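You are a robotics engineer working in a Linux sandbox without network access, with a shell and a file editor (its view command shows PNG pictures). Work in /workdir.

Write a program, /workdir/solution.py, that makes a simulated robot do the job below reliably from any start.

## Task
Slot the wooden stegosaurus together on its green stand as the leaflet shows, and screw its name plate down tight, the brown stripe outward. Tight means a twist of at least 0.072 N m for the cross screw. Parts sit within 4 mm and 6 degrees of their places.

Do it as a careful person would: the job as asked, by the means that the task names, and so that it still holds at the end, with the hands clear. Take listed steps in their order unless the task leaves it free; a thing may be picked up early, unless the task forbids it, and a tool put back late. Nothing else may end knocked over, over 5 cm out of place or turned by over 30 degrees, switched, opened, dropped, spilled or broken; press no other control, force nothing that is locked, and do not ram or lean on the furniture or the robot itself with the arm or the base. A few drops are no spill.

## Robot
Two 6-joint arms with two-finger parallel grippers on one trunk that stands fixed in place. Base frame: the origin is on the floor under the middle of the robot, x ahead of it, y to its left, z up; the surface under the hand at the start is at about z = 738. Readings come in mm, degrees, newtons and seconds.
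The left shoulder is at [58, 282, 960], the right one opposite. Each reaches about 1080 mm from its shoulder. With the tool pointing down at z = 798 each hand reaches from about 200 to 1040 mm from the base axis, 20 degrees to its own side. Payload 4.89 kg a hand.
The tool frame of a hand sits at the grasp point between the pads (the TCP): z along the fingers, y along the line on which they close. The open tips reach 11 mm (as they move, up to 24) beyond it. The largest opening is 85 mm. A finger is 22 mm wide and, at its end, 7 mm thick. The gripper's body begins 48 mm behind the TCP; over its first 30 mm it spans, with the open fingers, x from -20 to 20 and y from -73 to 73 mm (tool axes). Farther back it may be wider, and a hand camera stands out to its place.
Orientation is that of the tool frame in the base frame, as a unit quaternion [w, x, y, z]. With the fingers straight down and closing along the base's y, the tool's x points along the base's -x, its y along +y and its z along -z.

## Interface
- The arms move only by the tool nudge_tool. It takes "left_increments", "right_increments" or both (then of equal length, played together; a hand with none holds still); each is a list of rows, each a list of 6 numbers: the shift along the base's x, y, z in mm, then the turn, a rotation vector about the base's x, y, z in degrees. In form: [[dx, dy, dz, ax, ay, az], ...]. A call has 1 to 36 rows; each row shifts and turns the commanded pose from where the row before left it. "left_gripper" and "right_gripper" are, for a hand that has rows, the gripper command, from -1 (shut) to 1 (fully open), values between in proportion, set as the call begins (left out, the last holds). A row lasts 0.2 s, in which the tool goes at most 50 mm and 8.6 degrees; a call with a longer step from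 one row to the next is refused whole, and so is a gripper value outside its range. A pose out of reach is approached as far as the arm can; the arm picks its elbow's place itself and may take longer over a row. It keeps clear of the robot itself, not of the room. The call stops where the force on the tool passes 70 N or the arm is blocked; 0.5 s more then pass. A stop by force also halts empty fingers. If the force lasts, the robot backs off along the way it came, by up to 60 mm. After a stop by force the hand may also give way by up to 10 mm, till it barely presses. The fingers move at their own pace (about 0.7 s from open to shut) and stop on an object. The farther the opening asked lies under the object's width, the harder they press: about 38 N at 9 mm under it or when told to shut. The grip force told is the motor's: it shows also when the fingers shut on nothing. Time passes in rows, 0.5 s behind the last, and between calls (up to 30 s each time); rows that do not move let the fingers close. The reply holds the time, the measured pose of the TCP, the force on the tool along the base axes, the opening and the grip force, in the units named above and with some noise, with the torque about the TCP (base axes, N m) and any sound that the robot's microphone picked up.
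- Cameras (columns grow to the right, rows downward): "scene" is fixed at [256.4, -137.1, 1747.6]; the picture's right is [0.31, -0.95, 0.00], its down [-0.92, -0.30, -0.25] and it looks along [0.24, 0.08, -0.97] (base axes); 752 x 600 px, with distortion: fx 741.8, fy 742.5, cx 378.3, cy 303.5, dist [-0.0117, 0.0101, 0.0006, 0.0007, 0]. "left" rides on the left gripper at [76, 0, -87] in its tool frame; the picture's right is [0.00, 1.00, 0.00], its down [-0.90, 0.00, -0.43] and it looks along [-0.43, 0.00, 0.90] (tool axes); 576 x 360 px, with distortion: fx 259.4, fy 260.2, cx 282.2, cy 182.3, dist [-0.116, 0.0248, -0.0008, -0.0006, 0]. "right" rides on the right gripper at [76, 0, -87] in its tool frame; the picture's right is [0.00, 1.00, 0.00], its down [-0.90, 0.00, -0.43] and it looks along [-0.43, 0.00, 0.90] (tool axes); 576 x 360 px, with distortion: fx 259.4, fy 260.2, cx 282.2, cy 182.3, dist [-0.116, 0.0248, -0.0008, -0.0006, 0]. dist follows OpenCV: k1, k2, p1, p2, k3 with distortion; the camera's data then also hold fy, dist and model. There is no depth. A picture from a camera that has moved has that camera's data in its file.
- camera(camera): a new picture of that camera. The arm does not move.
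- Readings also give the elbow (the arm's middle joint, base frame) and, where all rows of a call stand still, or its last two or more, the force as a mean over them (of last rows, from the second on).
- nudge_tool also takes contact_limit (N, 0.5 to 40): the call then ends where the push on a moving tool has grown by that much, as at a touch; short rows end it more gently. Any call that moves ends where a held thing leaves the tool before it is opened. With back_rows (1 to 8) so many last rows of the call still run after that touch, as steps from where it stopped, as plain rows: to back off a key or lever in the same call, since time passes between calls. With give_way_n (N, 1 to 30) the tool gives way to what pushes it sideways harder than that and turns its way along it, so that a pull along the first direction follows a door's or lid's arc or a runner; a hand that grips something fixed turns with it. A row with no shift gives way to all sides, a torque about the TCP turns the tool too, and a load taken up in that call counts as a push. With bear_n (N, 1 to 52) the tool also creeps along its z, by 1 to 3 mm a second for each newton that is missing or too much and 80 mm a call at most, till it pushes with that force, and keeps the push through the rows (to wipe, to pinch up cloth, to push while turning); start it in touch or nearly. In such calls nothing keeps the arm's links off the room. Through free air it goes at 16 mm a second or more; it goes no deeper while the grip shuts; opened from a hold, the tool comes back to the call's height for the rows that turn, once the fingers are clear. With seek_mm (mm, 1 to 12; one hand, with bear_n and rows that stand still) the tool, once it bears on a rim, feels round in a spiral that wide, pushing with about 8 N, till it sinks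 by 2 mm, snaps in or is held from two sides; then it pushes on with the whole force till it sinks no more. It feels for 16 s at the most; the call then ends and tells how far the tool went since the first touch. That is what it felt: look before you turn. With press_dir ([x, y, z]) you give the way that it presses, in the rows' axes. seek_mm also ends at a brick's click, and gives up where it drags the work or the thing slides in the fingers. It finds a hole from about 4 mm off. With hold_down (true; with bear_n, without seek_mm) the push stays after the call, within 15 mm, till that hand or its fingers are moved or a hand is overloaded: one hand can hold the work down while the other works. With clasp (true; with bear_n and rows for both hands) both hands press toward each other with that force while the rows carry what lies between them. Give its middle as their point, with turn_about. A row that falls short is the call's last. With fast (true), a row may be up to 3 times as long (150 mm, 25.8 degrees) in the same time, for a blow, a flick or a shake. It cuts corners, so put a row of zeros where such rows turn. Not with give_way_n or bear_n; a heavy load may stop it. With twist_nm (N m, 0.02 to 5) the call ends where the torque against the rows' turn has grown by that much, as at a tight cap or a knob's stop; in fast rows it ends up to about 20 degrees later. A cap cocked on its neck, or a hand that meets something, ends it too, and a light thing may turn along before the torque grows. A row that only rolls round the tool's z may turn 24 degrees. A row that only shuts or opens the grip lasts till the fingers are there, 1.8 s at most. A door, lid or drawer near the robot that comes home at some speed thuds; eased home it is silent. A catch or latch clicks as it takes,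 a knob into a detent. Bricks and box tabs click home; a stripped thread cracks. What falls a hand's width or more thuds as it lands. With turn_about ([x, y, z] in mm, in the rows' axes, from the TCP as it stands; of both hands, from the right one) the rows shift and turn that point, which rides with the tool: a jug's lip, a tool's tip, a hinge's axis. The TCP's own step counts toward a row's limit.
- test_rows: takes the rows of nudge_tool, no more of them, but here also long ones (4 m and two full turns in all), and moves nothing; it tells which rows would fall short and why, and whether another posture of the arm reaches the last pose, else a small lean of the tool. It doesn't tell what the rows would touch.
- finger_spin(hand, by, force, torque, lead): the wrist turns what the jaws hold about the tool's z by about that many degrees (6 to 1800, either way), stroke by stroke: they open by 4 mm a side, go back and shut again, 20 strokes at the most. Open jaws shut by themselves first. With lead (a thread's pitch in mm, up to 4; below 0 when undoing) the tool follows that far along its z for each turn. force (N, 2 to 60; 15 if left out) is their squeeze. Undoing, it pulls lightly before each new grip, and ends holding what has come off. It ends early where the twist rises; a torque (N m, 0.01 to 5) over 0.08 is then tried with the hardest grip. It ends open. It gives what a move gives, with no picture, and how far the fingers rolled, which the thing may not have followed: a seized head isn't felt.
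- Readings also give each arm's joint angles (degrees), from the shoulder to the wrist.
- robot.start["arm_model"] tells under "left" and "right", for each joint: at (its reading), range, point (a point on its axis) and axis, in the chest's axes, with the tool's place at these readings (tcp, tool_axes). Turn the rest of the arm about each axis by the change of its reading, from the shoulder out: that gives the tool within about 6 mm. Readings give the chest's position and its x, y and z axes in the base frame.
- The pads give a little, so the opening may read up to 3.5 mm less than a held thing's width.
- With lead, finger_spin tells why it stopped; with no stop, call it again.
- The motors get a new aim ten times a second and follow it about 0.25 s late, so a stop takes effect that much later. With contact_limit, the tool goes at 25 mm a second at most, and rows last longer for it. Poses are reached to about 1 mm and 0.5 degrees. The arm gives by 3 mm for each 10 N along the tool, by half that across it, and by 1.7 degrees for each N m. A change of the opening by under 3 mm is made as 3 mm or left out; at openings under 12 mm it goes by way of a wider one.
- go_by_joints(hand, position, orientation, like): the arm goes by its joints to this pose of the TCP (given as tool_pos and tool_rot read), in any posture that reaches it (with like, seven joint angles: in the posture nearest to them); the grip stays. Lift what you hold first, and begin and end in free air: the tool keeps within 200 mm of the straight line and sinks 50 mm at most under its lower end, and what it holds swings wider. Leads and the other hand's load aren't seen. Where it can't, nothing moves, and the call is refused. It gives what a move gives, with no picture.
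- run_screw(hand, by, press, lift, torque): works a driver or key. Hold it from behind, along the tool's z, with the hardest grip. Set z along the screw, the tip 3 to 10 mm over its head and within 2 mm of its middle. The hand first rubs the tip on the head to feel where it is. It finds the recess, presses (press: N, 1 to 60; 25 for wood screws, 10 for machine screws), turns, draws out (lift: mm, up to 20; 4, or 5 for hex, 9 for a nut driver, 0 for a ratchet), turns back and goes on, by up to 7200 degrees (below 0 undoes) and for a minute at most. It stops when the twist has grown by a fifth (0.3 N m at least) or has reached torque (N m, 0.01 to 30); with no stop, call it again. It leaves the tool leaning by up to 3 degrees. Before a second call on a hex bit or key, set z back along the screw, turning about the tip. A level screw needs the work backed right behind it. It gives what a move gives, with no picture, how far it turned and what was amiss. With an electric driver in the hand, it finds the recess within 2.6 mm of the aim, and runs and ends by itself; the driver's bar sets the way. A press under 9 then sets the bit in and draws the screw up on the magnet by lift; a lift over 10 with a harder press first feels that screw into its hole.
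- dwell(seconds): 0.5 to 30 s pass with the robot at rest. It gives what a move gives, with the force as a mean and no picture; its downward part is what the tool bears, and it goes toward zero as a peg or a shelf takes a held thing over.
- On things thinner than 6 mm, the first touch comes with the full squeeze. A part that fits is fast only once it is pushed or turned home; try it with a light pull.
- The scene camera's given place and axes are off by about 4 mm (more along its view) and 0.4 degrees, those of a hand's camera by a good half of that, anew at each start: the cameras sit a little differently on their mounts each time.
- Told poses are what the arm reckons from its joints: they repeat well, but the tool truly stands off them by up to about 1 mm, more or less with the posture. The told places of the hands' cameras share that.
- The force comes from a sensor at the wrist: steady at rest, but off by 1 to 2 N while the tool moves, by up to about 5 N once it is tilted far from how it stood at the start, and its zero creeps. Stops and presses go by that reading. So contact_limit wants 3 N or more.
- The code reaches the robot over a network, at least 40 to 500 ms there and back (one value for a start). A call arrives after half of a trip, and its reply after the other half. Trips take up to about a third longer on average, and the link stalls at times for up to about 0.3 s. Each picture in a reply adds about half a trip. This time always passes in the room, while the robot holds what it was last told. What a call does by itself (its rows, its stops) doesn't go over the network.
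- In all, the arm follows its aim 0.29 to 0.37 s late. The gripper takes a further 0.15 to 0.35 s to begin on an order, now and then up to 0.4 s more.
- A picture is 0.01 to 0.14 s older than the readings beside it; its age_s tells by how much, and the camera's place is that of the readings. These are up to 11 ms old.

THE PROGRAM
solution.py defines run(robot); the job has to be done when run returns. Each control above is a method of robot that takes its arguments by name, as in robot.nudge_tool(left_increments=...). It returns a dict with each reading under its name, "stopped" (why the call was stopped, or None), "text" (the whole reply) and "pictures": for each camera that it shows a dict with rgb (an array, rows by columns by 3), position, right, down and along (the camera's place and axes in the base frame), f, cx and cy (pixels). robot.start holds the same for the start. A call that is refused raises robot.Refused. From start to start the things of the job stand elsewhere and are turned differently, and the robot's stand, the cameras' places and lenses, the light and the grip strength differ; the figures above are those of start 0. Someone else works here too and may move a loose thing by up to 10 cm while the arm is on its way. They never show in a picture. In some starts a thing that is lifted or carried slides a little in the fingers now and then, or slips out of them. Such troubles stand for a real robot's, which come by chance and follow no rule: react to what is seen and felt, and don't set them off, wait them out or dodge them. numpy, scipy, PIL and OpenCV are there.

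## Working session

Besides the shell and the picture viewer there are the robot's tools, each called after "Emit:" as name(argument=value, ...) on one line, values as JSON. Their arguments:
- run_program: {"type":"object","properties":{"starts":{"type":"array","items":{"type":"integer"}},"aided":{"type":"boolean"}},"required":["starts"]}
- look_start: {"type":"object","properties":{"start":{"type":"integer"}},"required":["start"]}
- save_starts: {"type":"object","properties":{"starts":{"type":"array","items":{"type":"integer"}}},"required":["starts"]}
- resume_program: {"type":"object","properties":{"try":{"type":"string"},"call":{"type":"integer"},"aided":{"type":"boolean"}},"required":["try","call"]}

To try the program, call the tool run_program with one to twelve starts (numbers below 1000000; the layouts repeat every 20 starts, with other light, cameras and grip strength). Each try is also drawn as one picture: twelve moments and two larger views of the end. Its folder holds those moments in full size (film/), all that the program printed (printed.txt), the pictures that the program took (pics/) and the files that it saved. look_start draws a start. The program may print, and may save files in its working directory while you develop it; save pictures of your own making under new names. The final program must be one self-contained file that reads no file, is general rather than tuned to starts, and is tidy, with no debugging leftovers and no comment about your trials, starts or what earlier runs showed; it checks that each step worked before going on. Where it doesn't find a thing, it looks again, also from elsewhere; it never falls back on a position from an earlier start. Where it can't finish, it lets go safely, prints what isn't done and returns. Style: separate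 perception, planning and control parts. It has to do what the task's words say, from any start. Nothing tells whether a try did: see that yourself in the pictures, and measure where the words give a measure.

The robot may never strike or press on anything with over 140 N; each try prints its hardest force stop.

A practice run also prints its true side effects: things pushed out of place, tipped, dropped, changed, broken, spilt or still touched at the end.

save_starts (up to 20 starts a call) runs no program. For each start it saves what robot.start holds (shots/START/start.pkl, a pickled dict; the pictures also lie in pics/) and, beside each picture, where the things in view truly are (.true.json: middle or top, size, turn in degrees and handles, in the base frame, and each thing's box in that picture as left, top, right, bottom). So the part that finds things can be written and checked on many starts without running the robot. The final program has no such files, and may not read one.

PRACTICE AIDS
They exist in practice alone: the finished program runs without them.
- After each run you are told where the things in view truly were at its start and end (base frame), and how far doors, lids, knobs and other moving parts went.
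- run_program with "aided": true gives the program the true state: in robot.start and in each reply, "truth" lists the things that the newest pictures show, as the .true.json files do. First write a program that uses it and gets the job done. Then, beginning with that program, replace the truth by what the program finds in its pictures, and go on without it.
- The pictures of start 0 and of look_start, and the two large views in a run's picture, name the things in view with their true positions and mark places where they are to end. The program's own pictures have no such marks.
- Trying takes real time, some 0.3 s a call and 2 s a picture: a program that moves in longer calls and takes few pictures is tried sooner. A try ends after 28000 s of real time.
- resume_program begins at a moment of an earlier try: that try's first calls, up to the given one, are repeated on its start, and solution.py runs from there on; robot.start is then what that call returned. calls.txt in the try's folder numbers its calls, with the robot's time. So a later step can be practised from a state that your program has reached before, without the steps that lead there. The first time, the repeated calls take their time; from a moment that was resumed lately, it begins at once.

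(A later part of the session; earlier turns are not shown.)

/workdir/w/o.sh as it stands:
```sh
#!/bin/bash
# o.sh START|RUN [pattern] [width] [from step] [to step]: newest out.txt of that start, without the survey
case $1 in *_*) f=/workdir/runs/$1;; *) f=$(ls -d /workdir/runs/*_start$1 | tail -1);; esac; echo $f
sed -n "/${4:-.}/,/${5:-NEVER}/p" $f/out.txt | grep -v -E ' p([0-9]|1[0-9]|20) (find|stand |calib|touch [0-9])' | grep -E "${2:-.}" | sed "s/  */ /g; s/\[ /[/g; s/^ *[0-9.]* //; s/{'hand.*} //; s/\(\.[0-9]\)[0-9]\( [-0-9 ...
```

Emit:
run_program(starts=[60,63,64,65,70,71], aided=true)

```text
start 60: the program ran to its end; ended at 566 s after 234 calls; force stops 0; side effects: none; picture: runs/049_start60/film.png
truly, at the start (base frame, mm): dinosaur stand middle [522.0, -134.0, 746.0], turned -91.0 degrees; short leg frame middle [594.0, -404.0, 784.0], turned -22.0 degrees; tall leg frame middle [511.0, 207.0, 793.0], turned 43.0 degrees; red rib middle [444.0, 144.0, 781.0], turned 43.0 degrees; orange rib middle [551.0, -387.0, 791.0], turned -22.0 degrees; yellow rib middle [477.0, 175.0, 787.0], turned 43.0 degrees; blue rib middle [410.0, 113.0, 774.0], turned 43.0 degrees; tail spike piece middle [508.0, -370.0, 766.0], turned -22.0 degrees; dinosaur backbone middle [643.0, -105.0, 790.0], turned -81.0 degrees; dinosaur head middle [603.0, 96.0, 750.0], turned -165.0 degrees; name plate middle [378.0, -76.0, 760.0], turned -81.0 degrees; cross screw middle [322.0, -94.0, 742.0], turned -156.0 degrees; cross screw middle [325.0, -3.0, 742.0], turned 136.0 degrees; red round brick middle [500.0, 344.0, 750.0], turned 97.0 degrees; slotted stand middle [461.0, 160.0, 745.0], turned -47.0 degrees; stubby screwdriver middle [410.0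, -277.0, 790.0], turned 95.0 degrees
truly, at the end (base frame, mm): dinosaur stand middle [522.0, -135.0, 746.0], turned -91.0 degrees; short leg frame middle [539.0, 22.0, 779.0], turned -180.0 degrees; tall leg frame middle [540.0, -199.0, 793.0], turned 89.0 degrees; red rib middle [443.0, 145.0, 781.0], turned 42.0 degrees; orange rib middle [551.0, -387.0, 791.0], turned -22.0 degrees; yellow rib middle [477.0, 176.0, 787.0], turned 42.0 degrees; blue rib middle [410.0, 114.0, 774.0], turned 42.0 degrees; tail spike piece middle [508.0, -370.0, 766.0], turned -22.0 degrees; dinosaur backbone middle [453.0, 21.0, 797.0], turned -180.0 degrees; dinosaur head middle [614.0, 89.0, 750.0], turned -153.0 degrees; name plate middle [378.0, -76.0, 760.0], turned -81.0 degrees; cross screw middle [322.0, -94.0, 742.0], turned -156.0 degrees; cross screw middle [325.0, -3.0, 742.0], turned 136.0 degrees; yellow two-by-two sloped brick middle [479.0, 469.0, 750.0], turned 96.0 degrees; yellow two-by-three building plate middle [401.0, 448.0, 743.0], turned -80.0 degrees; purple two-by-two brick middle [488.0, 405.0, 750.0], turned -79.0 degrees
Couldn't fit the backbone: the short legs isn't home.
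All done.

start 63: the program ran to its end; ended at 424 s after 196 calls; force stops 0; side effects: none; picture: runs/049_start63/film.png
truly, at the start (base frame, mm): dinosaur stand middle [773.0, -34.0, 746.0], turned -80.0 degrees; short leg frame middle [730.0, -266.0, 784.0], turned 39.0 degrees; tall leg frame middle [819.0, 213.0, 793.0], turned -20.0 degrees; red rib middle [732.0, 244.0, 781.0], turned -20.0 degrees; orange rib middle [694.0, -295.0, 791.0], turned 39.0 degrees; yellow rib middle [775.0, 229.0, 787.0], turned -20.0 degrees; blue rib middle [689.0, 260.0, 774.0], turned -20.0 degrees; tail spike piece middle [658.0, -324.0, 766.0], turned 39.0 degrees; dinosaur backbone middle [916.0, 21.0, 790.0], turned -81.0 degrees; dinosaur head middle [766.0, 126.0, 750.0], turned -170.0 degrees; name plate middle [622.0, 58.0, 760.0], turned -88.0 degrees; cross screw middle [681.0, -113.0, 742.0], turned 151.0 degrees; cross screw middle [849.0, -272.0, 742.0], turned 171.0 degrees; stubby screwdriver middle [630.0, -146.0, 790.0], turned 88.0 degrees; fittings stand middle [626.0, -38.0, 756.0], turned -88.0 degrees; slotted stand middle [754.0, 237.0, 745.0], turned -110.0 degrees
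truly, at the end (base frame, mm): dinosaur stand middle [773.0, -30.0, 746.0], turned -80.0 degrees; short leg frame middle [780.0, 37.0, 784.0], turned 100.0 degrees; tall leg frame middle [804.0, -90.0, 793.0], turned -80.0 degrees; red rib middle [732.0, 244.0, 781.0], turned -20.0 degrees; orange rib middle [694.0, -295.0, 791.0], turned 39.0 degrees; yellow rib middle [775.0, 229.0, 787.0], turned -20.0 degrees; blue rib middle [689.0, 260.0, 774.0], turned -20.0 degrees; tail spike piece middle [658.0, -324.0, 766.0], turned 39.0 degrees; dinosaur backbone middle [825.0, -24.0, 757.0], turned 154.0 degrees; dinosaur head middle [766.0, 126.0, 750.0], turned -170.0 degrees; name plate middle [622.0, 58.0, 760.0], turned -88.0 degrees; cross screw middle [681.0, -113.0, 742.0], turned 151.0 degrees; cross screw middle [849.0, -272.0, 742.0], turned 171.0 degrees; pink two-by-three brick middle [662.0, 514.0, 750.0], turned -87.0 degrees; white two-by-three brick middle [733.0, 443.0, 750.0], turned -88.0 degrees
Couldn't fit the backbone: no hand can take the backbone there.
All done.

start 64: the program ran to its end; ended at 988 s after 459 calls; force stops 0; side effects: none; picture: runs/049_start64/film.png
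truly, at the start (base frame, mm): dinosaur stand middle [611.0, -16.0, 738.0], turned -103.0 degrees; short leg frame middle [506.0, -257.0, 776.0], turned -13.0 degrees; tall leg frame middle [607.0, 153.0, 785.0], turned -25.0 degrees; red rib middle [523.0, 192.0, 773.0], turned -25.0 degrees; orange rib middle [462.0, -246.0, 783.0], turned -13.0 degrees; yellow rib middle [565.0, 172.0, 779.0], turned -25.0 degrees; blue rib middle [482.0, 211.0, 766.0], turned -25.0 degrees; tail spike piece middle [417.0, -236.0, 758.0], turned -13.0 degrees; dinosaur backbone middle [738.0, -56.0, 782.0], turned -101.0 degrees; dinosaur head middle [570.0, 299.0, 742.0], turned 131.0 degrees; name plate middle [492.0, 60.0, 752.0], turned -109.0 degrees; cross screw middle [617.0, 304.0, 734.0], turned -177.0 degrees; cross screw middle [687.0, -309.0, 734.0], turned 76.0 degrees; stubby screwdriver middle [424.0, -132.0, 783.0], turned 67.0 degrees; fittings stand middle [461.0, -31.0, 748.0], turned -109.0 degrees; slotted stand middle [462.0, -246.0, 737.0], turned -103.0 degrees
truly, at the end (base frame, mm): dinosaur stand middle [618.0, -13.0, 738.0], turned -102.0 degrees; short leg frame middle [650.0, 47.0, 776.0], turned -102.0 degrees; tall leg frame middle [623.0, -78.0, 785.0], turned -102.0 degrees; red rib middle [645.0, 16.0, 837.0], turned -103.0 degrees; orange rib middle [435.0, -169.0, 766.0], turned -108.0 degrees; yellow rib middle [631.0, -46.0, 844.0], turned -103.0 degrees; blue rib middle [617.0, -109.0, 829.0], turned -102.0 degrees; tail spike piece middle [375.0, -225.0, 733.0], turned 136.0 degrees; dinosaur backbone middle [634.0, -28.0, 819.0], turned -102.0 degrees; dinosaur head middle [667.0, 121.0, 819.0], turned -102.0 degrees; name plate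 middle [492.0, 60.0, 752.0], turned -109.0 degrees; cross screw middle [617.0, 304.0, 734.0], turned -177.0 degrees; cross screw middle [687.0, -309.0, 734.0], turned 76.0 degrees; corrugated card middle [501.0, -482.0, 744.0], turned -99.0 degrees; daisy blotter middle [590.0, -497.0, 744.0], turned -99.0 degrees; drying rest middle [590.0, -497.0, 736.0], turned -99.0 degrees
Couldn't fit the orange rib: no hand can take the orange rib there.
Couldn't fit the tail spikes: no hand can take the tail spikes there.
All done.

start 65: the program ran to its end; ended at 415 s after 168 calls; force stops 0; side effects: dino leg tall on the floor; picture: runs/049_start65/film.png
truly, at the start (base frame, mm): dinosaur stand middle [734.0, -125.0, 753.0], turned -70.0 degrees; short leg frame middle [924.0, -342.0, 791.0], turned 0.0 degrees; tall leg frame middle [819.0, 176.0, 799.0], turned 17.0 degrees; red rib middle [731.0, 149.0, 788.0], turned 17.0 degrees; orange rib middle [878.0, -343.0, 798.0], turned 0.0 degrees; yellow rib middle [775.0, 163.0, 793.0], turned 17.0 degrees; blue rib middle [687.0, 136.0, 781.0], turned 17.0 degrees; tail spike piece middle [832.0, -343.0, 773.0], turned 0.0 degrees; dinosaur backbone middle [871.0, -109.0, 797.0], turned -80.0 degrees; dinosaur head middle [807.0, 75.0, 756.0], turned 82.0 degrees; name plate middle [595.0, -55.0, 767.0], turned -86.0 degrees; cross screw middle [733.0, 35.0, 748.0], turned 103.0 degrees; cross screw middle [553.0, 10.0, 748.0], turned -123.0 degrees; stubby screwdriver middle [608.0, -259.0, 797.0], turned 90.0 degrees; red round brick middle [689.0, 322.0, 756.0], turned 101.0 degrees; white two-by-three brick middle [601.0, 342.0, 756.0], turned -78.0 degrees
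truly, at the end (base frame, mm): dinosaur stand middle [734.0, -130.0, 753.0], turned -70.0 degrees; short leg frame middle [730.0, -62.0, 792.0], turned 110.0 degrees; tall leg frame middle [201.0, -257.0, 7.0], turned 38.0 degrees; red rib middle [731.0, 149.0, 788.0], turned 17.0 degrees; orange rib middle [878.0, -342.0, 798.0], turned 0.0 degrees; yellow rib middle [775.0, 163.0, 793.0], turned 17.0 degrees; blue rib middle [687.0, 136.0, 781.0], turned 17.0 degrees; tail spike piece middle [832.0, -342.0, 773.0], turned 0.0 degrees; dinosaur backbone middle [871.0, -109.0, 797.0], turned -80.0 degrees; dinosaur head middle [807.0, 75.0, 756.0], turned 82.0 degrees; name plate middle [595.0, -55.0, 767.0], turned -86.0 degrees; cross screw middle [733.0, 35.0, 748.0], turned 103.0 degrees; cross screw middle [553.0, 10.0, 748.0], turned -123.0 degrees; pink two-by-three brick middle [519.0, 400.0, 756.0], turned -77.0 degrees; yellow two-by-three building plate middle [584.0, 419.0, 750.0], turned -76.0 degrees; stubby screwdriver middle [608.0, -259.0, 797.0], turned 90.0 degrees
Couldn't fit the tall legs: no hand can take the tall legs there.
All done.

start 70: the program ran to its end; ended at 380 s after 161 calls; force stops 0; side effects: none; picture: runs/049_start70/film.png
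truly, at the start (base frame, mm): dinosaur stand middle [696.0, -62.0, 755.0], turned 90.0 degrees; short leg frame middle [655.0, -352.0, 793.0], turned -30.0 degrees; tall leg frame middle [775.0, 162.0, 802.0], turned 2.0 degrees; red rib middle [683.0, 158.0, 790.0], turned 2.0 degrees; orange rib middle [615.0, -329.0, 800.0], turned -30.0 degrees; yellow rib middle [729.0, 160.0, 796.0], turned 2.0 degrees; blue rib middle [637.0, 156.0, 783.0], turned 2.0 degrees; tail spike piece middle [575.0, -307.0, 775.0], turned -30.0 degrees; dinosaur backbone middle [833.0, -30.0, 799.0], turned -84.0 degrees; dinosaur head middle [664.0, 247.0, 759.0], turned 77.0 degrees; name plate middle [580.0, -7.0, 769.0], turned -99.0 degrees; cross screw middle [595.0, 89.0, 751.0], turned 165.0 degrees; cross screw middle [771.0, -280.0, 751.0], turned 152.0 degrees; stubby screwdriver middle [546.0, -208.0, 799.0], turned 77.0 degrees; fittings stand middle [564.0, -102.0, 765.0], turned -99.0 degrees; slotted stand middle [615.0, -329.0, 754.0], turned -120.0 degrees
truly, at the end (base frame, mm): dinosaur stand middle [701.0, -7.0, 755.0], turned 92.0 degrees; short leg frame middle [685.0, -71.0, 794.0], turned -88.0 degrees; tall leg frame middle [679.0, 58.0, 808.0], turned 92.0 degrees; red rib middle [683.0, 159.0, 790.0], turned 2.0 degrees; orange rib middle [615.0, -329.0, 800.0], turned -30.0 degrees; yellow rib middle [729.0, 161.0, 796.0], turned 2.0 degrees; blue rib middle [637.0, 157.0, 783.0], turned 2.0 degrees; tail spike piece middle [575.0, -307.0, 775.0], turned -30.0 degrees; dinosaur backbone middle [833.0, -30.0, 799.0], turned -84.0 degrees; name plate middle [580.0, -7.0, 769.0], turned -99.0 degrees; cross screw middle [595.0, 89.0, 751.0], turned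 165.0 degrees; cross screw middle [771.0, -280.0, 751.0], turned 152.0 degrees; stubby screwdriver middle [546.0, -208.0, 799.0], turned 77.0 degrees; slotted stand middle [615.0, -329.0, 754.0], turned -120.0 degrees; corrugated card middle [692.0, -567.0, 761.0], turned -88.0 degrees
Couldn't fit the tall legs: no hand can take the tall legs there.
All done.

start 71: the program ran to its end; ended at 948 s after 409 calls; force stops 0; side effects: none; picture: runs/049_start71/film.png
truly, at the start (base frame, mm): dinosaur stand middle [545.0, 57.0, 757.0], turned -92.0 degrees; short leg frame middle [631.0, -206.0, 795.0], turned -13.0 degrees; tall leg frame middle [625.0, 280.0, 803.0], turned 14.0 degrees; red rib middle [536.0, 258.0, 792.0], turned 14.0 degrees; orange rib middle [586.0, -195.0, 802.0], turned -13.0 degrees; yellow rib middle [581.0, 269.0, 797.0], turned 14.0 degrees; blue rib middle [491.0, 247.0, 785.0], turned 14.0 degrees; tail spike piece middle [541.0, -185.0, 777.0], turned -13.0 degrees; dinosaur backbone middle [681.0, -52.0, 801.0], turned -85.0 degrees; dinosaur head middle [427.0, 202.0, 760.0], turned 106.0 degrees; name plate middle [418.0, -53.0, 771.0], turned -83.0 degrees; cross screw middle [693.0, 152.0, 752.0], turned 131.0 degrees; cross screw middle [356.0, 1.0, 752.0], turned -169.0 degrees; red round brick middle [586.0, 449.0, 760.0], turned 90.0 degrees; purple two-by-two brick middle [582.0, 511.0, 760.0], turned -86.0 degrees; yellow two-by-two sloped brick middle [581.0, 576.0, 760.0], turned 89.0 degrees
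truly, at the end (base frame, mm): dinosaur stand middle [538.0, 31.0, 757.0], turned -96.0 degrees; short leg frame middle [564.0, 94.0, 798.0], turned 85.0 degrees; tall leg frame middle [554.0, -33.0, 815.0], turned 85.0 degrees; red rib middle [536.0, 258.0, 792.0], turned 14.0 degrees; orange rib middle [586.0, -195.0, 802.0], turned -13.0 degrees; yellow rib middle [581.0, 269.0, 797.0], turned 14.0 degrees; blue rib middle [491.0, 247.0, 785.0], turned 14.0 degrees; tail spike piece middle [541.0, -185.0, 777.0], turned -13.0 degrees; dinosaur backbone middle [560.0, 49.0, 847.0], turned 85.0 degrees; dinosaur head middle [427.0, 202.0, 760.0], turned 106.0 degrees; name plate middle [418.0, -53.0, 771.0], turned -83.0 degrees; cross screw middle [693.0, 152.0, 752.0], turned 131.0 degrees; cross screw middle [356.0, 1.0, 752.0], turned -169.0 degrees; white two-by-three brick middle [503.0, 485.0, 760.0], turned -89.0 degrees; pink two-by-three brick middle [434.0, 558.0, 760.0], turned -88.0 degrees; corrugated card middle [528.0, -492.0, 763.0], turned -88.0 degrees
Couldn't fit the backbone: the backbone is stuck.
All done.
```

```bash
cd /workdir/w; for s in 60 63 65 70 71; do ./o.sh $s "DROP|TROUBLE|FAILED|tumbled| find .*(legs|backbone) |stopover|any hold| plan " 150 "STEP fit short" | head -34; done
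```

```text
/workdir/runs/049_start60
c56 p20 plan short legs right [0.0 0.0 86.4 | 180.0 0.0 -90.0] 0.00
c65 p21 DROP short legs [553.6 -143.3 811.0 | 0.1 0.3 -75.6] [8.6 31.3 57.1 | 0.1 0.3 15.3]
c67 p21 TROUBLE the short legs isn't where it was
c74 p24 tumbled short legs 0.5 0.25 [554.2 -144.0 754.1 | -0.3 0.0 104.2]
c74 p24 find short legs 0.57 [554.2 -144.0 754.1 | -0.3 0.0 104.2]
c74 p24 plan short legs right [0.0 0.0 86.4 | 180.0 0.0 90.0] 0.00
c100 p31 plan tall legs left [0.0 0.0 103.2 | 180.0 0.0 -90.0] 0.00
c110 p32 DROP tall legs [513.4 165.8 843.7 | 0.0 0.0 -133.2] [-302.9 -14.5 89.5 | 0.2 -0.0 -42.2]
c112 p32 TROUBLE the tall legs isn't where it was
c120 p35 find tall legs 0.65 [566.6 132.9 740.2 | 99.7 90.0 0.0]
c120 p35 plan tall legs right [-18.5 0.0 4.0 | 180.0 -90.0 0.0] 2.00 left [0.0 0.0 103.2 | 180.0 0.0 90.0] 0.00
c162 p44 plan backbone left [14.0 0.0 80.6 | 180.0 0.0 180.0] 0.00
c171 p45 DROP backbone [541.0 -136.0 826.5 | 0.0 -0.3 -91.1] [0.6 19.0 72.8 | 0.1 -0.2 0.0]
c173 p45 TROUBLE the backbone isn't where it was
c181 p48 tumbled backbone 0.2 0.32 [541.1 -160.8 805.0 | 0.2 8.0 88.9]
c181 p48 find backbone 0.32 [540.3 -137.0 798.1 | -0.0 -0.0 -91.2]
c193 p51 TROUBLE the backbone isn't home
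c193 p51 plan backbone right [14.0 0.0 80.6 | 180.0 0.0 0.0] 0.00
c215 p56 TROUBLE the legs have come up in their slots
c228 p59 TROUBLE the short legs isn't home
c228 p59 FAILED backbone
/workdir/runs/049_start63
c56 p20 plan short legs right [0.0 0.0 86.4 | 180.0 0.0 90.0] 0.00
c65 p21 DROP short legs [762.5 -80.6 773.1 | -0.2 0.0 76.3] [44.5 -18.2 19.8 | -0.2 0.0 156.7]
c73 p23 TROUBLE the short legs isn't where it was
c81 p26 find short legs 0.72 [795.3 -41.0 756.3 | -90.8 90.0 0.0]
c81 p26 plan short legs right [-18.5 0.0 4.0 | -0.0 90.0 0.0] 2.00 left [0.0 0.0 86.4 | 180.0 0.0 90.0] 0.00
c123 p35 plan tall legs left [0.0 0.0 103.2 | 180.0 0.0 -90.0] 0.00
c135 p38 DROP tall legs [803.0 -89.8 768.9 | 0.0 0.3 -80.0] [63.5 19.4 15.5 | 0.0 0.3 -0.0]
c156 p42 plan backbone left [7.3 0.0 79.2 | 180.0 24.0 180.0] 1.60
c165 p43 DROP backbone [852.6 3.7 825.4 | -0.2 -0.0 -80.4] [-19.4 84.9 72.2 | -0.1 -0.0 -0.5]
c167 p43 TROUBLE the backbone isn't where it was
c175 p46 tumbled backbone 0.2 0.29 [871.3 -71.9 838.9 | -173.1 -48.8 94.5]
c175 p46 find backbone 0.29 [855.5 -2.8 749.2 | 0.0 0.0 99.1]
c175 p46 plan backbone right [14.0 0.0 80.6 | 180.0 0.0 180.0] 0.00
c185 p47 TROUBLE the backbone isn't where it was
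c193 p50 find backbone 0.72 [854.4 5.8 756.1 | -90.0 0.0 153.8]
c193 p50 TROUBLE no hand can take the backbone there
c194 p50 TROUBLE no hand can take the backbone there
c195 p50 FAILED backbone
/workdir/runs/049_start65
c56 p20 plan short legs right [0.0 0.0 86.4 | 180.0 0.0 -90.0] 0.00
c68 p23 DROP short legs [731.9 -58.3 771.6 | 0.3 0.0 -70.8] [-64.6 20.0 10.7 | 0.3 -0.0 -0.2]
c97 p27 plan tall legs left [0.0 -3.4 102.8 | 180.0 12.0 -90.0] 0.80
c107 p28 DROP tall legs [764.2 -144.1 849.3 | -1.8 0.9 -77.8] [23.0 23.7 89.0 | -1.8 0.8 -7.7]
c109 p28 TROUBLE the tall legs isn't where it was
c118 p31 tumbled tall legs 0.3 0.28 [877.2 -96.1 806.7 | -120.8 -13.4 15.0]
c118 p31 find tall legs 0.38 [877.2 -96.1 806.7 | -120.8 -13.4 15.0]
c118 p31 plan tall legs left [0.0 -36.5 -1.1 | 0.0 -70.0 -90.0] 3.00 right [0.0 0.0 103.2 | 180.0 0.0 90.0] 0.00
c122 p32 TROUBLE the tall legs isn't where it was
c131 p35 tumbled tall legs 0.3 0.17 [903.3 -115.8 938.5 | 163.7 13.0 11.3]
c131 p35 find tall legs 0.35 [903.3 -115.8 938.5 | 163.7 13.0 11.3]
c131 p35 plan tall legs left [-15.3 0.0 -6.3 | 0.0 -56.0 180.0] 4.27 right [0.0 0.0 103.2 | 180.0 0.0 90.0] 0.00
c135 p36 TROUBLE the tall legs isn't where it was
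c144 p39 tumbled tall legs 0.2 0.11 [911.5 -223.6 885.1 | -104.2 14.1 15.3]
c144 p39 find tall legs 0.11 [868.6 -127.8 748.3 | 0.0 0.0 -168.5]
c166 p49 tumbled tall legs 0.5 0.31 [884.9 -99.6 804.8 | 122.1 18.6 -164.4]
c166 p49 find tall legs 0.56 [884.9 -99.6 804.8 | 122.1 18.6 -164.4]
c166 p49 TROUBLE no hand can take the tall legs there
c167 p49 FAILED tall legs
/workdir/runs/049_start70
c56 p20 plan short legs right [0.0 0.0 86.4 | 180.0 0.0 90.0] 0.00
c68 p23 DROP short legs [676.7 -127.2 779.0 | -0.1 0.2 89.9] [-64.4 19.3 16.0 | -0.0 0.2 0.0]
c77 p25 TROUBLE the short legs isn't where it was
c85 p28 tumbled short legs 0.6 0.37 [675.7 -158.4 756.8 | -1.1 2.5 -89.6]
c85 p28 find short legs 0.60 [675.7 -158.4 756.8 | -1.1 2.5 -89.6]
c85 p28 plan short legs right [0.0 0.0 86.4 | 180.0 0.0 -90.0] 0.00
c121 p35 plan tall legs left [0.0 0.0 103.2 | 180.0 0.0 90.0] 0.00
c135 p38 DROP tall legs [680.7 12.3 777.6 | -0.4 0.0 91.1] [64.3 18.7 15.1 | -0.4 0.0 -0.0]
c152 p42 TROUBLE the tall legs isn't where it was
c160 p45 tumbled tall legs 0.7 0.30 [870.1 -89.8 767.0 | 92.0 45.9 -171.8]
c160 p45 find tall legs 0.75 [870.1 -89.8 767.0 | 92.0 45.9 -171.8]
c160 p45 TROUBLE no hand can take the tall legs there
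c160 p45 TROUBLE no hand can take the tall legs there
c160 p45 TROUBLE no hand can take the tall legs there
c160 p45 FAILED tall legs
/workdir/runs/049_start71
c56 p20 plan short legs right [0.0 0.0 86.4 | 180.0 0.0 90.0] 0.00
c65 p21 DROP short legs [573.3 88.8 822.5 | -0.0 -0.2 95.8] [-32.1 25.8 57.9 | -0.0 -0.2 -171.9]
c67 p21 TROUBLE the short legs isn't where it was
c75 p24 find short legs 0.71 [573.7 82.6 767.1 | 84.6 90.0 0.0]
c75 p24 plan short legs left [-18.5 0.0 4.0 | -0.0 90.0 0.0] 2.00 right [0.0 0.0 86.4 | 180.0 0.0 90.0] 0.00
c116 p33 plan tall legs left [0.0 0.0 103.2 | 180.0 0.0 90.0] 0.00
c130 p36 DROP tall legs [563.8 -8.8 778.6 | -0.3 -0.3 87.6] [63.5 20.2 14.2 | -0.3 -0.2 179.7]
c157 p40 plan backbone right [14.0 0.0 80.6 | 180.0 0.0 0.0] 0.00
c167 p41 DROP backbone [652.2 -14.7 866.8 | 0.1 0.0 -86.6] [66.1 108.7 102.5 | 0.1 0.0 5.5]
c169 p41 TROUBLE the backbone isn't where it was
c177 p44 tumbled backbone 0.4 0.24 [653.9 -26.9 741.2 | 0.0 5.3 93.9]
c177 p44 find backbone 0.42 [653.9 -26.9 741.2 | 0.0 5.3 93.9]
c177 p44 plan backbone left [14.0 0.0 80.6 | 180.0 0.0 0.0] 0.00
c284 p72 TROUBLE the backbone is stuck
c293 p75 tumbled backbone 0.2 0.26 [550.0 -23.8 807.5 | -11.0 15.6 -97.3]
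c293 p75 find backbone 0.26 [561.4 39.9 808.3 | -0.0 0.0 -94.1]
c305 p78 TROUBLE the backbone isn't home
c305 p78 plan backbone left [14.0 0.0 80.6 | 180.0 0.0 180.0] 0.00
c405 p102 TROUBLE the backbone is stuck
c407 p102 FAILED backbone
```

```bash
cd /workdir/w; cat > fin.py <<'EOF'
"""fin.py RUN:x,y[:frame] ... : crops of film frames"""
import sys,glob,cv2,numpy as np
ims=[]
for a in sys.argv[2:]:
    r,*k=a.split(':');f=sorted(glob.glob('/workdir/runs/%s/film/*.png'%r))[int(k[0]) if k else -1]
    im=cv2.imread(f);im=cv2.resize(im,(640,int(640*im.shape[0]/im.shape[1])));cv2.putText(im,a,(5,18),0,.6,(0,255,255),2);ims.append(im)
c=int(sys.argv[1]);ims+=[0*ims[0]]*(-len(ims)%c)
cv2.imwrite('a.png',np.vstack([np.hstack(ims[i:i+c]) for i in range(0,len(ims),c)]))
EOF
python fin.py 3 049_start60 049_start63 049_start64 049_start65 049_start70 049_start71
```

```text
(no output)
```

View /workdir/w/a.png

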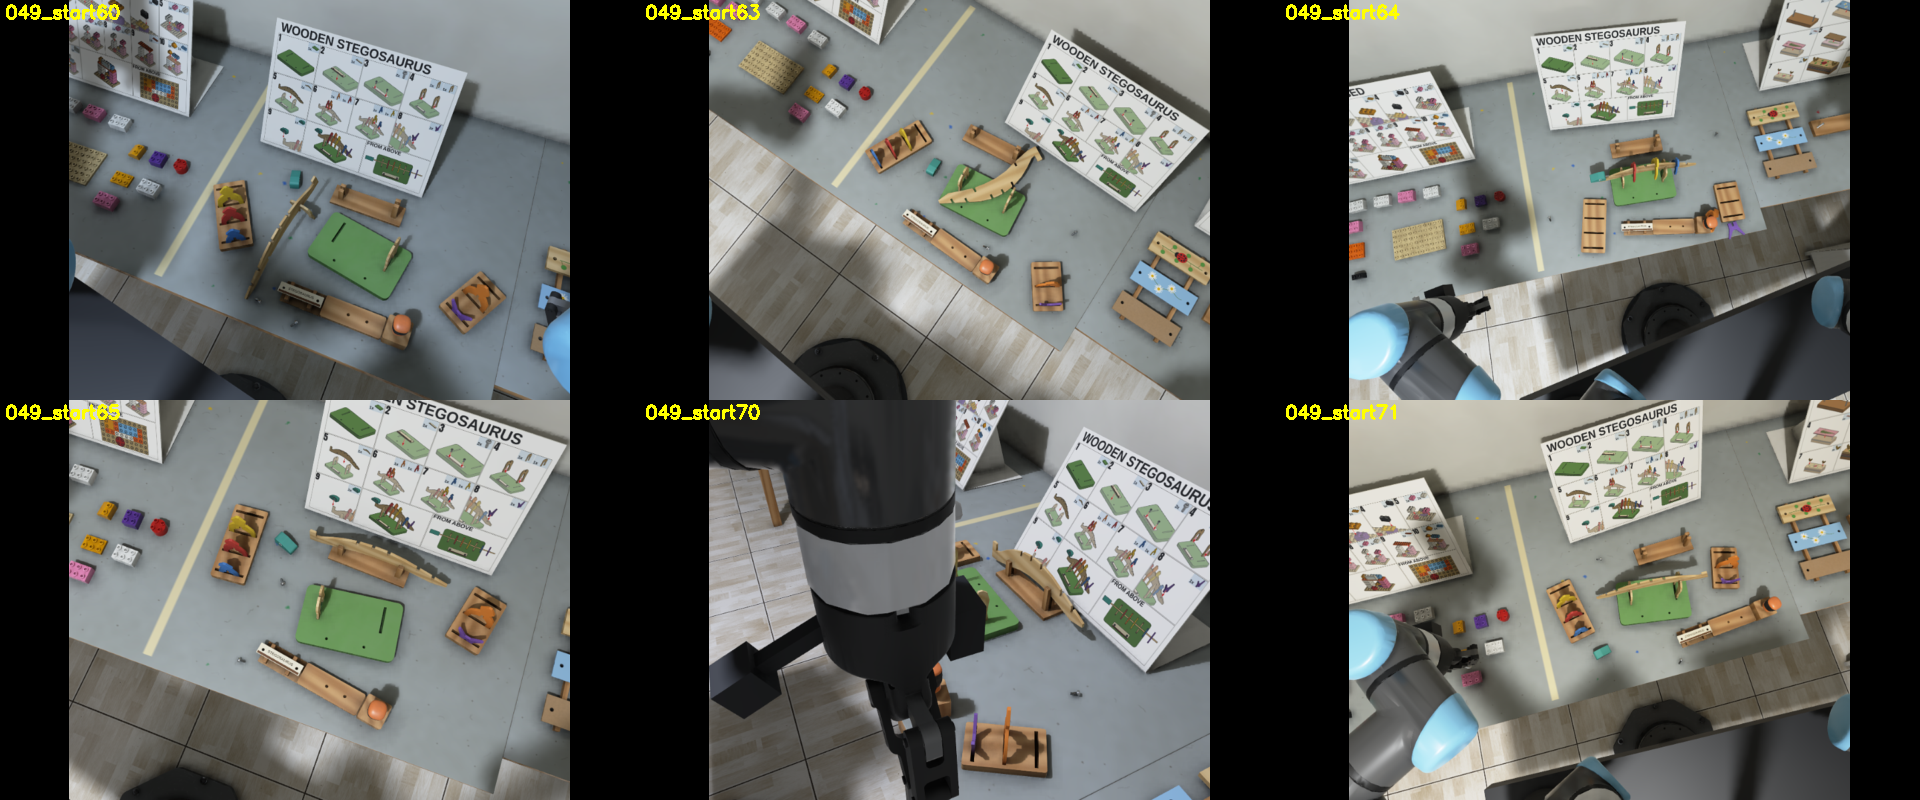

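```bash
cd /workdir/w; ./o.sh 60 . 190 "DROP backbone" | head -40; ./o.sh 70 . 170 "DROP tall" | head -24
```

```text
/workdir/runs/049_start60
c171 p45 DROP backbone [541.0 -136.0 826.5 | 0.0 -0.3 -91.1] [0.6 19.0 72.8 | 0.1 -0.2 0.0]
c173 p45 TROUBLE the backbone isn't where it was
c174 p45 STEP fit backbone
c181 p48 tumbled backbone 0.2 0.32 [541.1 -160.8 805.0 | 0.2 8.0 88.9]
c181 p48 find backbone 0.32 [540.3 -137.0 798.1 | -0.0 -0.0 -91.2]
c181 p48 TRUTH backbone [541 -150 843] y-91 t0 rel[15. 19. 89.]
c186 p48 bear backbone right [0.0 -0.0 89.3 | -179.9 -0.0 71.4] [0.8 0.7 -13.0] [-0.9 0.9 16.3]
c193 p51 inspected short legs 0.47 [0.1 0.0 -0.1 | -0.0 -2.0 0.0]
c193 p51 inspected tall legs 0.53 [-0.0 -0.0 -0.2 | 0.1 0.3 -0.1]
c193 p51 inspected backbone 0.55 [3.8 -0.3 8.1 | -0.6 -4.0 0.1]
c193 p51 TROUBLE the backbone isn't home
c193 p51 STEP fit backbone
c193 p51 plan backbone right [14.0 0.0 80.6 | 180.0 0.0 0.0] 0.00
c196 p52 hover backbone 0.60 [541.1 -139.5 794.6 | -0.6 -4.0 -91.1] [0.0 -0.2 0.0 | 0.0 0.0 -0.0]
c196 p52 TRUTH backbone [541 -150 835] y-91 t4 rel[15. 19. 81.]
c199 p52 grasp backbone 4.7 5.00 [-0.8 -0.1 1.3]
c203 p52 bear stand left [2.3 -7.8 16.6 | 179.9 39.9 -108.2] [-0.8 -0.2 -9.6] [-4.3 2.5 17.3]
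c211 p54 sighted [-0.4 -0.2 1.1 | -0.0 0.6 -0.0] [0.5 0.5 0.6 0.6 0. 0.1 0.5 0.5] [-0.2 0.0 0.0 | -0.0 3.2 -0.0] [0.1 -0.2 -0.1 | 0.1 -0.2 -0.1]
c214 p56 sighted [0.1 -0.2 -0.3 | 0.0 -0.0 0.0] [0.6 0.5 0.6 0.5 0. 0.2 0.5 0.5] [-0.0 0.0 12.1 | -0.0 1.2 -0.0] [0.1 -0.1 -0.3 | 0.0 -0.1 -0.1]
c215 p56 TROUBLE the legs have come up in their slots
c216 p56 STEP fit backbone
c222 p56 bear short legs left [-0.2 -0.0 94.2 | 179.1 0.8 135.6] [0.1 0.4 24.4] [0. 0.2 -1. ]
c228 p59 inspected short legs 0.00 [-0.0 -0.0 0.0 | 0.0 -0.0 0.0]
c228 p59 TROUBLE the short legs isn't home
c228 p59 FAILED backbone
c234 p59 cpu 68.18
/workdir/runs/049_start70
c135 p38 DROP tall legs [680.7 12.3 777.6 | -0.4 0.0 91.1] [64.3 18.7 15.1 | -0.4 0.0 -0.0]
c141 p40 sighted [-0.1 -0.0 -15.1 | 0.0 -0.0 0.0] [0.8 0.5 0.6 0.6]
c145 p40 tap 25 -0.1 3.58
c150 p42 sighted [0.3 3.3 -2.1 | 2.1 -0.0 -0.0] [0.1 0.3 0.5 0.3]
c152 p42 > nudge_tool {} ['stopped in row 5 (left hand): the held thing left the tool; the commanded pose is now the measured one']
c152 p42 TROUBLE the tall legs isn't where it was
c153 p42 STEP fit tall legs
c160 p45 tumbled tall legs 0.7 0.30 [870.1 -89.8 767.0 | 92.0 45.9 -171.8]
c160 p45 find tall legs 0.75 [870.1 -89.8 767.0 | 92.0 45.9 -171.8]
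c160 p45 TRUTH leg frame [679 58 808] y92 t2 rel[66. 20. 45.]
c160 p45 TROUBLE no hand can take the tall legs there
c160 p45 STEP fit tall legs
c160 p45 TROUBLE no hand can take the tall legs there
c160 p45 STEP fit tall legs
c160 p45 TROUBLE no hand can take the tall legs there
c160 p45 FAILED tall legs
c161 p45 cpu 81.53
```

```bash
cd /workdir/w; sed -n 140,330p src/65_fitting.py
```

```text
            self.state("pressed") #DEV
            if self.miss()[2] < 2:
                break
        return self.miss()[2] < self.seat.bite - 4

    def release(self):
        self.arm.let_go(self.FINGER_ROOM)
        self.part.base = self.base
        self.arm.lift()
        self.finish()
        self.let_up()
        self.check()

    def finish(self):
        """What is left to do once the fingers are off the part."""

    def check(self):
        own, watching = self.pictures()
        fit_root(self.base.root, own, watching, self.world)
        for part in self.mates + [self.part]:
            fit_play(part, own + watching, self.world)
        note("seated", *[x for b in [self.part] + self.mates for x in (b.name, evidence(b, own + watching, self.world.besides()), inverse(SEATS[b.name].nearest(self.world, b)) @ b.pose)]); note_truth(self.part.name, *[b.name for b in self.mates]) #DEV
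        if not self.shows_in(own + watching):
            raise Missing(self.part)

    def shows_in(self, pictures):
        return evidence(self.part, pictures, self.world.besides()) > LIKELY


class JointFitting(Fitting):
    """Joins wood to wood. A joint grips more firmly than the work weighs, so the other hand holds that where it has to."""

    def do(self):
        """After a mishap, a part that is caught in its joint is left there."""
        try:
            super().do()
        except Trouble:
            if self.arm.load and self.is_caught():
                self.leave()
            raise

    def leave(self):
        self.part.lost = True
        self.arm.let_go()

    def is_caught(self):
        return self.miss()[2] < self.seat.depth - 5 and norm(self.miss()[:2]) < 15

    def hover(self, height):
        super().hover(height)
        if self.levers:
            before = self.rig.picture(self.arm)
            if self.hold_down():
                follow_sway(self.base, before, self.rig.picture(self.arm), self.world)

    def brace(self):
        if not self.hold_down():
            self.leave()
            raise Trouble(f"the {self.part.name} is stuck")

    def draw_out(self, height):
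        if self.is_caught():
            self.brace()
        super().draw_out(height)


class NotchFitting(JointFitting):
    """Crossed notches. Where only one of them takes the other board, the part sticks half way and can slide along that."""

    def is_in(self):
        return super().is_in() and self.seat.height(self.world, self.part) < self.seat.bite - 2.2

    def work_in(self):
        """Gets a part that sticks half way into its joint, and tells whether it went."""
        if not self.is_in():
            self.sight()
            across = self.miss((self.seat.joint - NOTCH_DEPTH) * UP)[1]
            sidles = [functools.partial(self.sidle, step * np.sign(across)) for step in (0, -1.5, 1.5, -3, 3)]
            first = 2 * (abs(across) > 0.8)
            for remedy in sidles[:first] + [self.rub] + sidles[max(1, first):]:
                remedy()
                if self.is_in():
                    break
        return self.is_in()

    def sidle(self, across):
        """Walks the part to that place across the back by rocking it, which overcomes the joint's grip, and pushes on it."""
        pivot, room = (self.seat.joint - NOTCH_DEPTH / 2) * UP, Room(self.world, self.arm)
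        stroke = (across - self.miss(pivot)[1]) * self.goal()[:3, 1]

        def rocked(share, angle):
            return shift(*share * stroke + UP) @ self.part.pose @ about(pivot, turn(x=angle)) @ inverse(self.arm.hold)

        ends = [next((side * angle for angle in (6, 4, 2) if room.clearance(rocked(0, side * angle), loaded=False) > 2), 0) for side in (1, -1)]
        shares = np.linspace(0, 1, 4 + int(6 * norm(stroke)))
        self.arm.follow([rocked(share, ends[i % 2]) for i, share in enumerate(shares)] + [rocked(1, 0)], 4.0)
        self.state("sidled %s %s" % (across, ends)) #DEV
        self.arm.feel(raised(self.arm.aim, -8), 0.8, 5.0 if self.levers else 9.0)
        self.sight()
        self.state("pushed") #DEV

    def rub(self):
        """Bears on the part and slides it along the back, to either side, till it sinks or is held."""
        pinned = self.helper.pinning
        self.hold_down()
        way = self.goal()[:3, 0] * (-1 if self.miss(self.seat.joint * UP)[0] > 0 else 1)
        force, gone = max(1.0, self.free_force[2] + (4.0 if self.levers else 7.0)), 0
        for side, end in ((1, 8), (-1, -8), (1, 0)):
            while side * gone < side * end and (self.arm.force - self.free_force) @ way * side > -9 and not self.is_in():
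                self.arm.bear(force, 1.4 * side * way)
                gone += side
                self.state("rub %d" % gone) #DEV
        self.arm.bear(force, 0.7 * Arm.GIVE * ((self.arm.force - self.free_force) @ way) * way)
        self.state("eased") #DEV
        if not pinned:
            self.let_up()
        self.sight()


class RibFitting(NotchFitting):
    """The notches in the back are flared on their uphill side."""

    def enter(self):
        before, behind = np.interp(self.place[0, 3] + np.array([-0.6, 0.6]), list(BACK_LINE), list(BACK_LINE.values()))
        self.tap((self.place[0, 0] * (behind - before), 0), 8.0)
        return self.work_in()


class TailFitting(RibFitting):
    """The tail's middle ends flush with the back, so the fingers only start it in its joint; it is pushed home afterward."""

    FINGER_ROOM = 8.0

    def press(self):
        self.arm.follow([raised(self.arm.pose, max(0.0, TAIL_START - self.miss()[2]))])
        self.state("started") #DEV
        return True

    def finish(self):
        self.rig.bear_on(self.arm, self.part, 5.0 if self.levers else 14.0)
        self.arm.unpin()


class LegFitting(JointFitting):
    """The feet have no lead-in: leaning, they find the slot with one edge, which is then pushed to its wall and righted."""

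    TAPS = spiral(0.42, 12)

    def leaning(self, side, angle, across=0.0, along=0.0, height=0.0):
        lean = about((side * BOARD / 2, 0, 0), turn(y=side * angle))
        return self.tool(self.seat.depth + height, shift(side * across, along) @ lean)

    def choose_lean(self):
        for angle, alone in itertools.product((25, 18, 12), (False, True)):
            room = Room(self.world, self.arm, alone=alone)
            for side in (1, -1):
                if all(room.clearance(self.leaning(side, angle, height=z), loaded=False) > Room.MARGIN for z in (-3, 8)):
                    if alone:
                        self.rig.park(self.helper)
                    return side, angle
        return None

    def enter(self):
        choice = self.choose_lean()
        if not choice:
            return super().enter()
        side, angle = choice
        self.arm.move(self.leaning(side, angle, -1.7, 0, 7))
        for along in (0, 0.7, -0.7, 0, 1.4, -1.4):
            self.arm.feel(self.leaning(side, angle, -1.7, along, 2), 2.0)
            self.arm.feel(self.leaning(side, angle, -1.7, along, -4), 0.6, 3.0)
            _, along, height = self.miss((side * BOARD / 2, 0, 0)) - self.seat.depth * UP
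            note("   tap", angle, along, height) #DEV
            if height > 2.5:
                return False
            if height < -0.036 * angle:
                break
        way = [(1, -0.7), (1, 0.3)] + [(1 - share, 1.3 + 1.2 * share) for share in np.linspace(0, 1, 11)]
        self.arm.follow([self.leaning(side, share * angle, across, along, height - 0.3) for share, across in way])
        self.arm.feel(raised(self.arm.aim, -7), 0.8, 9.0)
        self.state("rolled") #DEV
        return self.miss()[2] < self.seat.depth - 3


class BackboneFitting(NotchFitting):
    """The legs rock in their slots, so the backbone is drawn along their tops, beside their notches, till they are in its own."""

    def offset(self, height, along, across=3.0, pitch=-0.8):
        return self.tool(self.seat.depth + height, shift(along, across) @ about((0, 0, self.seat.joint), turn(y=pitch)))

    def draw_out(self, height):
```

```bash
cd /workdir/w; sed -n 330,375p src/65_fitting.py; ./o.sh 71 . 150 "DROP backbone" "is stuck" | grep -v "rub " | head -44; grep -E "^c1(4[2-9]|5[0-3]) " ../runs/049_start70/calls.log | cut -c1-210
```

```text
    def draw_out(self, height):
        """A pull would take the legs out of the stand."""
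        if self.is_caught():
            raise Trouble("the backbone is stuck")
        super().draw_out(height)

    def enter(self):
        if any(SEATS[legs.name].height(self.world, legs) > 2.5 for legs in self.mates):
            raise Trouble("the legs have come up in their slots")
        start = -4.5 - self.attempt
        self.arm.feel(self.offset(5, start), 2.0)
        self.arm.feel(self.offset(-4, start), 0.6, 3.0)
        self.state("touch") #DEV
        touch = self.miss()[2] - self.seat.depth
        way = [self.offset(touch - 0.8, start), self.offset(-0.7, -1), self.offset(-1, 3), self.offset(-2, 6)]
        self.arm.follow(way + [self.offset(-6, 4, 2.5, 0)], 0.7, contact_limit=14.0)
        self.state("swept") #DEV
        if self.miss()[2] > self.seat.depth - 2:
            return False
        self.sight()
        self.arm.follow([self.offset(-11.5, 0, -0.8, 0), self.offset(-19, 0, -0.4, 0)], 0.7, contact_limit=10.0)
        self.sight()
        self.state("bridge") #DEV
        return self.work_in()


class PlateFitting(Fitting):
    """The plate is only laid down, with its holes over those of the stand."""

    def watch(self):
        return []

    def enter(self):
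        self.line_up(3)
        self.arm.feel(raised(self.arm.aim, -7), 0.6, 3.0)
        self.state("laid") #DEV
        return self.miss()[2] < 4

    def press(self):
        return True

    def finish(self):
        self.part.pose = self.goal()

    def shows_in(self, pictures):
        return super().shows_in(pictures) and stripe_contrast(self.part, pictures, self.world.besides()) > STRIPED
/workdir/runs/049_start71
c167 p41 DROP backbone [652.2 -14.7 866.8 | 0.1 0.0 -86.6] [66.1 108.7 102.5 | 0.1 0.0 5.5]
c168 p41 > nudge_tool {'right_gripper': -0.6023529411764706} ['heard: thud']
c169 p41 TROUBLE the backbone isn't where it was
c171 p41 STEP fit backbone
c177 p44 tumbled backbone 0.4 0.24 [653.9 -26.9 741.2 | 0.0 5.3 93.9]
c177 p44 find backbone 0.42 [653.9 -26.9 741.2 | 0.0 5.3 93.9]
c177 p44 TRUTH backbone [653 -24 779] y-86 t4 rel[74. 111. 14.]
c177 p44 plan backbone left [14.0 0.0 80.6 | 180.0 0.0 0.0] 0.00
c181 p45 hover backbone 0.68 [653.6 -26.7 741.2 | 0.0 5.3 93.8] [0.1 0.2 0.0 | -0.0 0.0 -0.1]
c181 p45 TRUTH backbone [653 -24 779] y-86 t4 rel[74. 111. 14.]
c184 p45 grasp backbone 4.9 5.00 [0.3 0.1 1.4]
c191 p47 sighted [-0.1 0.4 -0.1 | -0.0 0.0 -0.0] [0.6 0.2 0.7 0.6 0. 0.6 0.6 0.5] [0.0 0.0 -0.3 | -0.0 0.4 0.3] [-0.0 -0.3 0.0 | 0.2 1.0 -0.1]
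c194 p49 sighted [4.3 -0.4 1.0 | -0.1 2.2 -0.0] [0.7 0.3 0.7 0.6 0. 0.6 0.6 0.5] [0.1 0.1 -0.3 | -0.0 0.3 0.2] [-0.0 -0.3 -0.1 | 0.2 1.0 -0.0]
c197 p49 touch [-3.2 3.0 26.3 | -0.1 -1.0 0.2] [0.6 -0.5 0.2]
c198 p49 swept [5.5 3.7 25.7 | -0.0 -0.4 -0.2] [-1.5 1.5 3.9]
c203 p51 sighted [0.0 0.2 0.1 | 0.0 -0.1 0.0] [0.6 0.2 0.7 0.6 0. 0.5 0.7 0.4] [0.2 0.0 -0.2 | -0.0 -1.6 0.3] [0.0 -0.1 -0.0 | 0.1 -1.3 -0.1]
c206 p51 touch [-5.2 3.7 26.9 | 0.0 -0.6 -0.0] [0.2 0.2 1.1]
c207 p51 swept [4.9 3.7 25.7 | 0.1 0.1 -0.1] [-1.1 1.9 4. ]
c212 p53 sighted [0.7 -0.1 -0.5 | -0.0 -0.6 -0.0] [0.6 0.2 0.7 0.6 0. 0.5 0.7 0.4] [0.2 0.0 -0.2 | -0.0 -1.6 0.2] [0.0 0.1 0.0 | -0.0 -1.9 0.0]
c215 p53 touch [-6.0 2.8 24.4 | 0.0 -0.9 -0.1] [-0.4 0.7 1.3]
c216 p53 swept [4.7 2.9 20.1 | 0.0 -0.5 -0.0] [1.2 2.6 6.5]
c218 p55 sighted [2.6 0.0 0.1 | 0.0 -2.3 0.0] [0.6 0.2 0.5 0.4 0. 0.2 0. 0.2] [0.0 0.0 -0.0 | -0.0 -0.9 -0.0] [0.2 0.0 -0.0 | -0.0 -3.2 0.0]
c221 p57 sighted [5.4 0.2 -0.1 | 0.2 -5.2 0.2] [0.6 0.2 0.7 0.6 0. 0.5 0.6 0.4] [0.2 0.0 -0.1 | -0.0 -1.8 0.1] [0.2 0.0 0.1 | -0.0 -3.2 -0.0]
c221 p57 bridge [-0.7 2.0 16.9 | 0.5 -5.6 0.6] [-0.2 0.7 1.5]
c223 p59 sighted [0.0 0.0 -0.0 | 0.0 -0.0 0.0] [0.6 0.2 0.7 0.6 0. 0.5 0.6 0.4] [0.2 0.0 -0.1 | -0.0 -1.8 0.2] [0.2 0.0 0.1 | -0.0 -3.1 -0.0]
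c225 p59 sidled 0.0 [6, -6] [-0.1 -0.3 17.4 | 0.1 -5.5 0.5] [-0.5 -0.2 -0.7]
c228 p61 sighted [0.7 -0.2 0.2 | -0.2 -0.5 -0.1] [0.6 0.2 0.7 0.6 0. 0.5 0.6 0.4] [0.2 0.0 -0.1 | -0.0 -1.2 0.1] [0.1 -0.1 0.1 | 0.1 -1.2 -0.2]
c228 p61 pushed [-3.3 2.0 16.1 | 0.0 -5.9 1.8] [-0.5 0. 1.2]
c231 p61 sidled -1.5 [6, -6] [-2.8 -1.5 16.8 | -0.1 -5.7 1.5] [0. 0.2 0.1]
c234 p63 sighted [-0.0 -0.0 -0.0 | -0.0 -0.3 -0.0] [0.6 0.2 0.7 0.6 0. 0.5 0.6 0.4] [0.1 -0.0 0.0 | 0.0 -0.7 0.1] [0.0 -0.0 0.3 | 0.0 -0.4 -0.3]
c234 p63 pushed [-5.1 0.0 15.7 | -0.2 -5.9 -0.7] [-1. 0.2 0.6]
c239 p63 bear stand right [-0.3 -11.6 14.9 | 126.0 0.0 -173.5] [-0.1 0.3 -9.8] [-3.4 -1.7 19.1]
c262 p63 eased [-6.5 -0.2 7.7 | -0.1 -5.6 -0.6] [-0.3 0. 5. ]
c268 p66 sighted [-1.4 0.4 -0.4 | 0.2 1.4 0.1] [0.6 0.3 0.7 0.6 0. 0.5 0.7 0.5] [0.0 0.1 -0.1 | -0.0 0.7 0.0] [-0.0 0.1 -0.0 | -0.0 0.0 -0.2]
c270 p66 sidled 1.5 [6, -6] [-8.1 1.4 8.1 | -0.3 -4.0 -0.6] [-0.5 0.8 0.8]
c273 p68 sighted [0.2 -0.2 0.6 | -0.1 -0.4 -0.0] [0.7 0.3 0.7 0.7 0. 0.5 0.5 0.4] [0.1 -0.1 0.5 | 0.0 -0.1 0.1] [-0.0 -0.0 -0.0 | 0.1 -0.3 -0.1]
c273 p68 pushed [-7.2 1.4 8.0 | -0.4 -4.5 0.0] [-0.4 0.9 1.3]
c276 p68 sidled -3.0 [6, -6] [-7.2 -3.4 9.1 | -0.7 -4.2 0.1] [-0.8 1. -1.4]
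c279 p70 sighted [-0.1 -0.0 -0.1 | 0.0 0.2 -0.0] [0.6 0.3 0.7 0.6 0. 0.5 0.4 0.5] [0.2 -0.1 0.4 | 0.1 -1.9 0.2] [0.1 -0.0 -0.1 | 0.0 -1.5 -0.0]
c279 p70 pushed [-5.4 1.7 7.9 | -0.6 -4.0 0.3] [-1. 1. 1.2]
c280 p70 sidled 3.0 [6, -6] [-5.0 2.0 8.9 | -0.3 -3.9 0.5] [-0.4 1. -2.1]
c283 p72 sighted [-0.4 -0.0 -0.3 | -0.0 0.1 0.0] [0.7 0.3 0.7 0.6 0. 0.5 0.7 0.5] [0.3 0.0 0.0 | 0.0 -2.2 0.1] [0.3 0.2 0.1 | -0.0 -2.1 -0.1]
c283 p72 pushed [-4.8 -0.2 7.9 | -0.3 -4.1 -0.0] [0. 1. 0.5]
c142 dwell right {'seconds': 0.8} [683.6, -64.9, 911.8] [0.7, -2.9, -0.9] [0.34, 0.05, 0.02] 85.0 None None
c143 nudge_tool left {'left_increments': [-0.9, 49.0, 3.4, -25.1, -0.5, 0.3, 5]} [681.2, 61.8, 879.1] [1.0, 0.3, 0.7] [0.22, 0.17, -0.05] 5.9 None None
c144 nudge_tool left {'left_increments': [-0.1, -0.1, -5.1, -0.0, -0.0, 0.0, 4], 'contact_limit': 4.0} [681.0, 61.9, 875.1] [0.5, 0.2, 2.5] [0.09, 0.14, -0.04] 5.9 None None
c145 nudge_tool left {'left_increments': [-0.2, -0.5, -7.6, 0.1, -0.0, 0.1, 14], 'contact_limit': 3.0} [681.0, 61.9, 875.1] [0.8, 0.0, 1.3] [0.08, 0.08, -0.06] 5.9 stopped in row 4 (left hand): the force on the
c146 nudge_tool left {'left_increments': [0.0, -0.0, 0.4, 0.1, 0.0, 0.0, 1]} [681.0, 61.9, 875.1] [0.3, 0.2, 1.0] [0.1, 0.06, -0.02] 5.9 None None
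c147 dwell right {'seconds': 0.8} [683.5, -65.0, 911.8] [1.6, -3.0, -0.5] [0.33, 0.15, 0.11] 85.0 None None
c148 nudge_tool left {'left_increments': [0.8, -49.3, 11.4, 25.0, 0.5, 0.0, 27], 'contact_limit': 4.0} [681.2, 12.5, 885.8] [-0.3, 1.0, -1.2] [-0.05, -0.1, 0.06] 5.2 None None
c151 dwell right {'seconds': 0.8} [683.5, -64.9, 911.8] [1.4, -3.2, -0.6] [0.36, 0.14, 0.09] 85.0 None None
c152 nudge_tool left {'left_increments': [-3.4, 61.3, -3.0, -24.9, -2.6, 0.6, 5]} [678.3, 72.5, 883.1] [0.5, 0.3, 0.4] [0.02, 0.08, -0.06] 0.0 stopped in row 5 (left hand): the held thing left the tool; the com
c153 nudge_tool left {'left_increments': [0.0, 0.0, 30.0, 0.0, 0.0, 0.0, 9], 'contact_limit': 15.0} [677.9, 72.7, 913.8] [0.4, 0.4, 0.0] [-0.02, 0.07, -0.05] 0.0 None None
```

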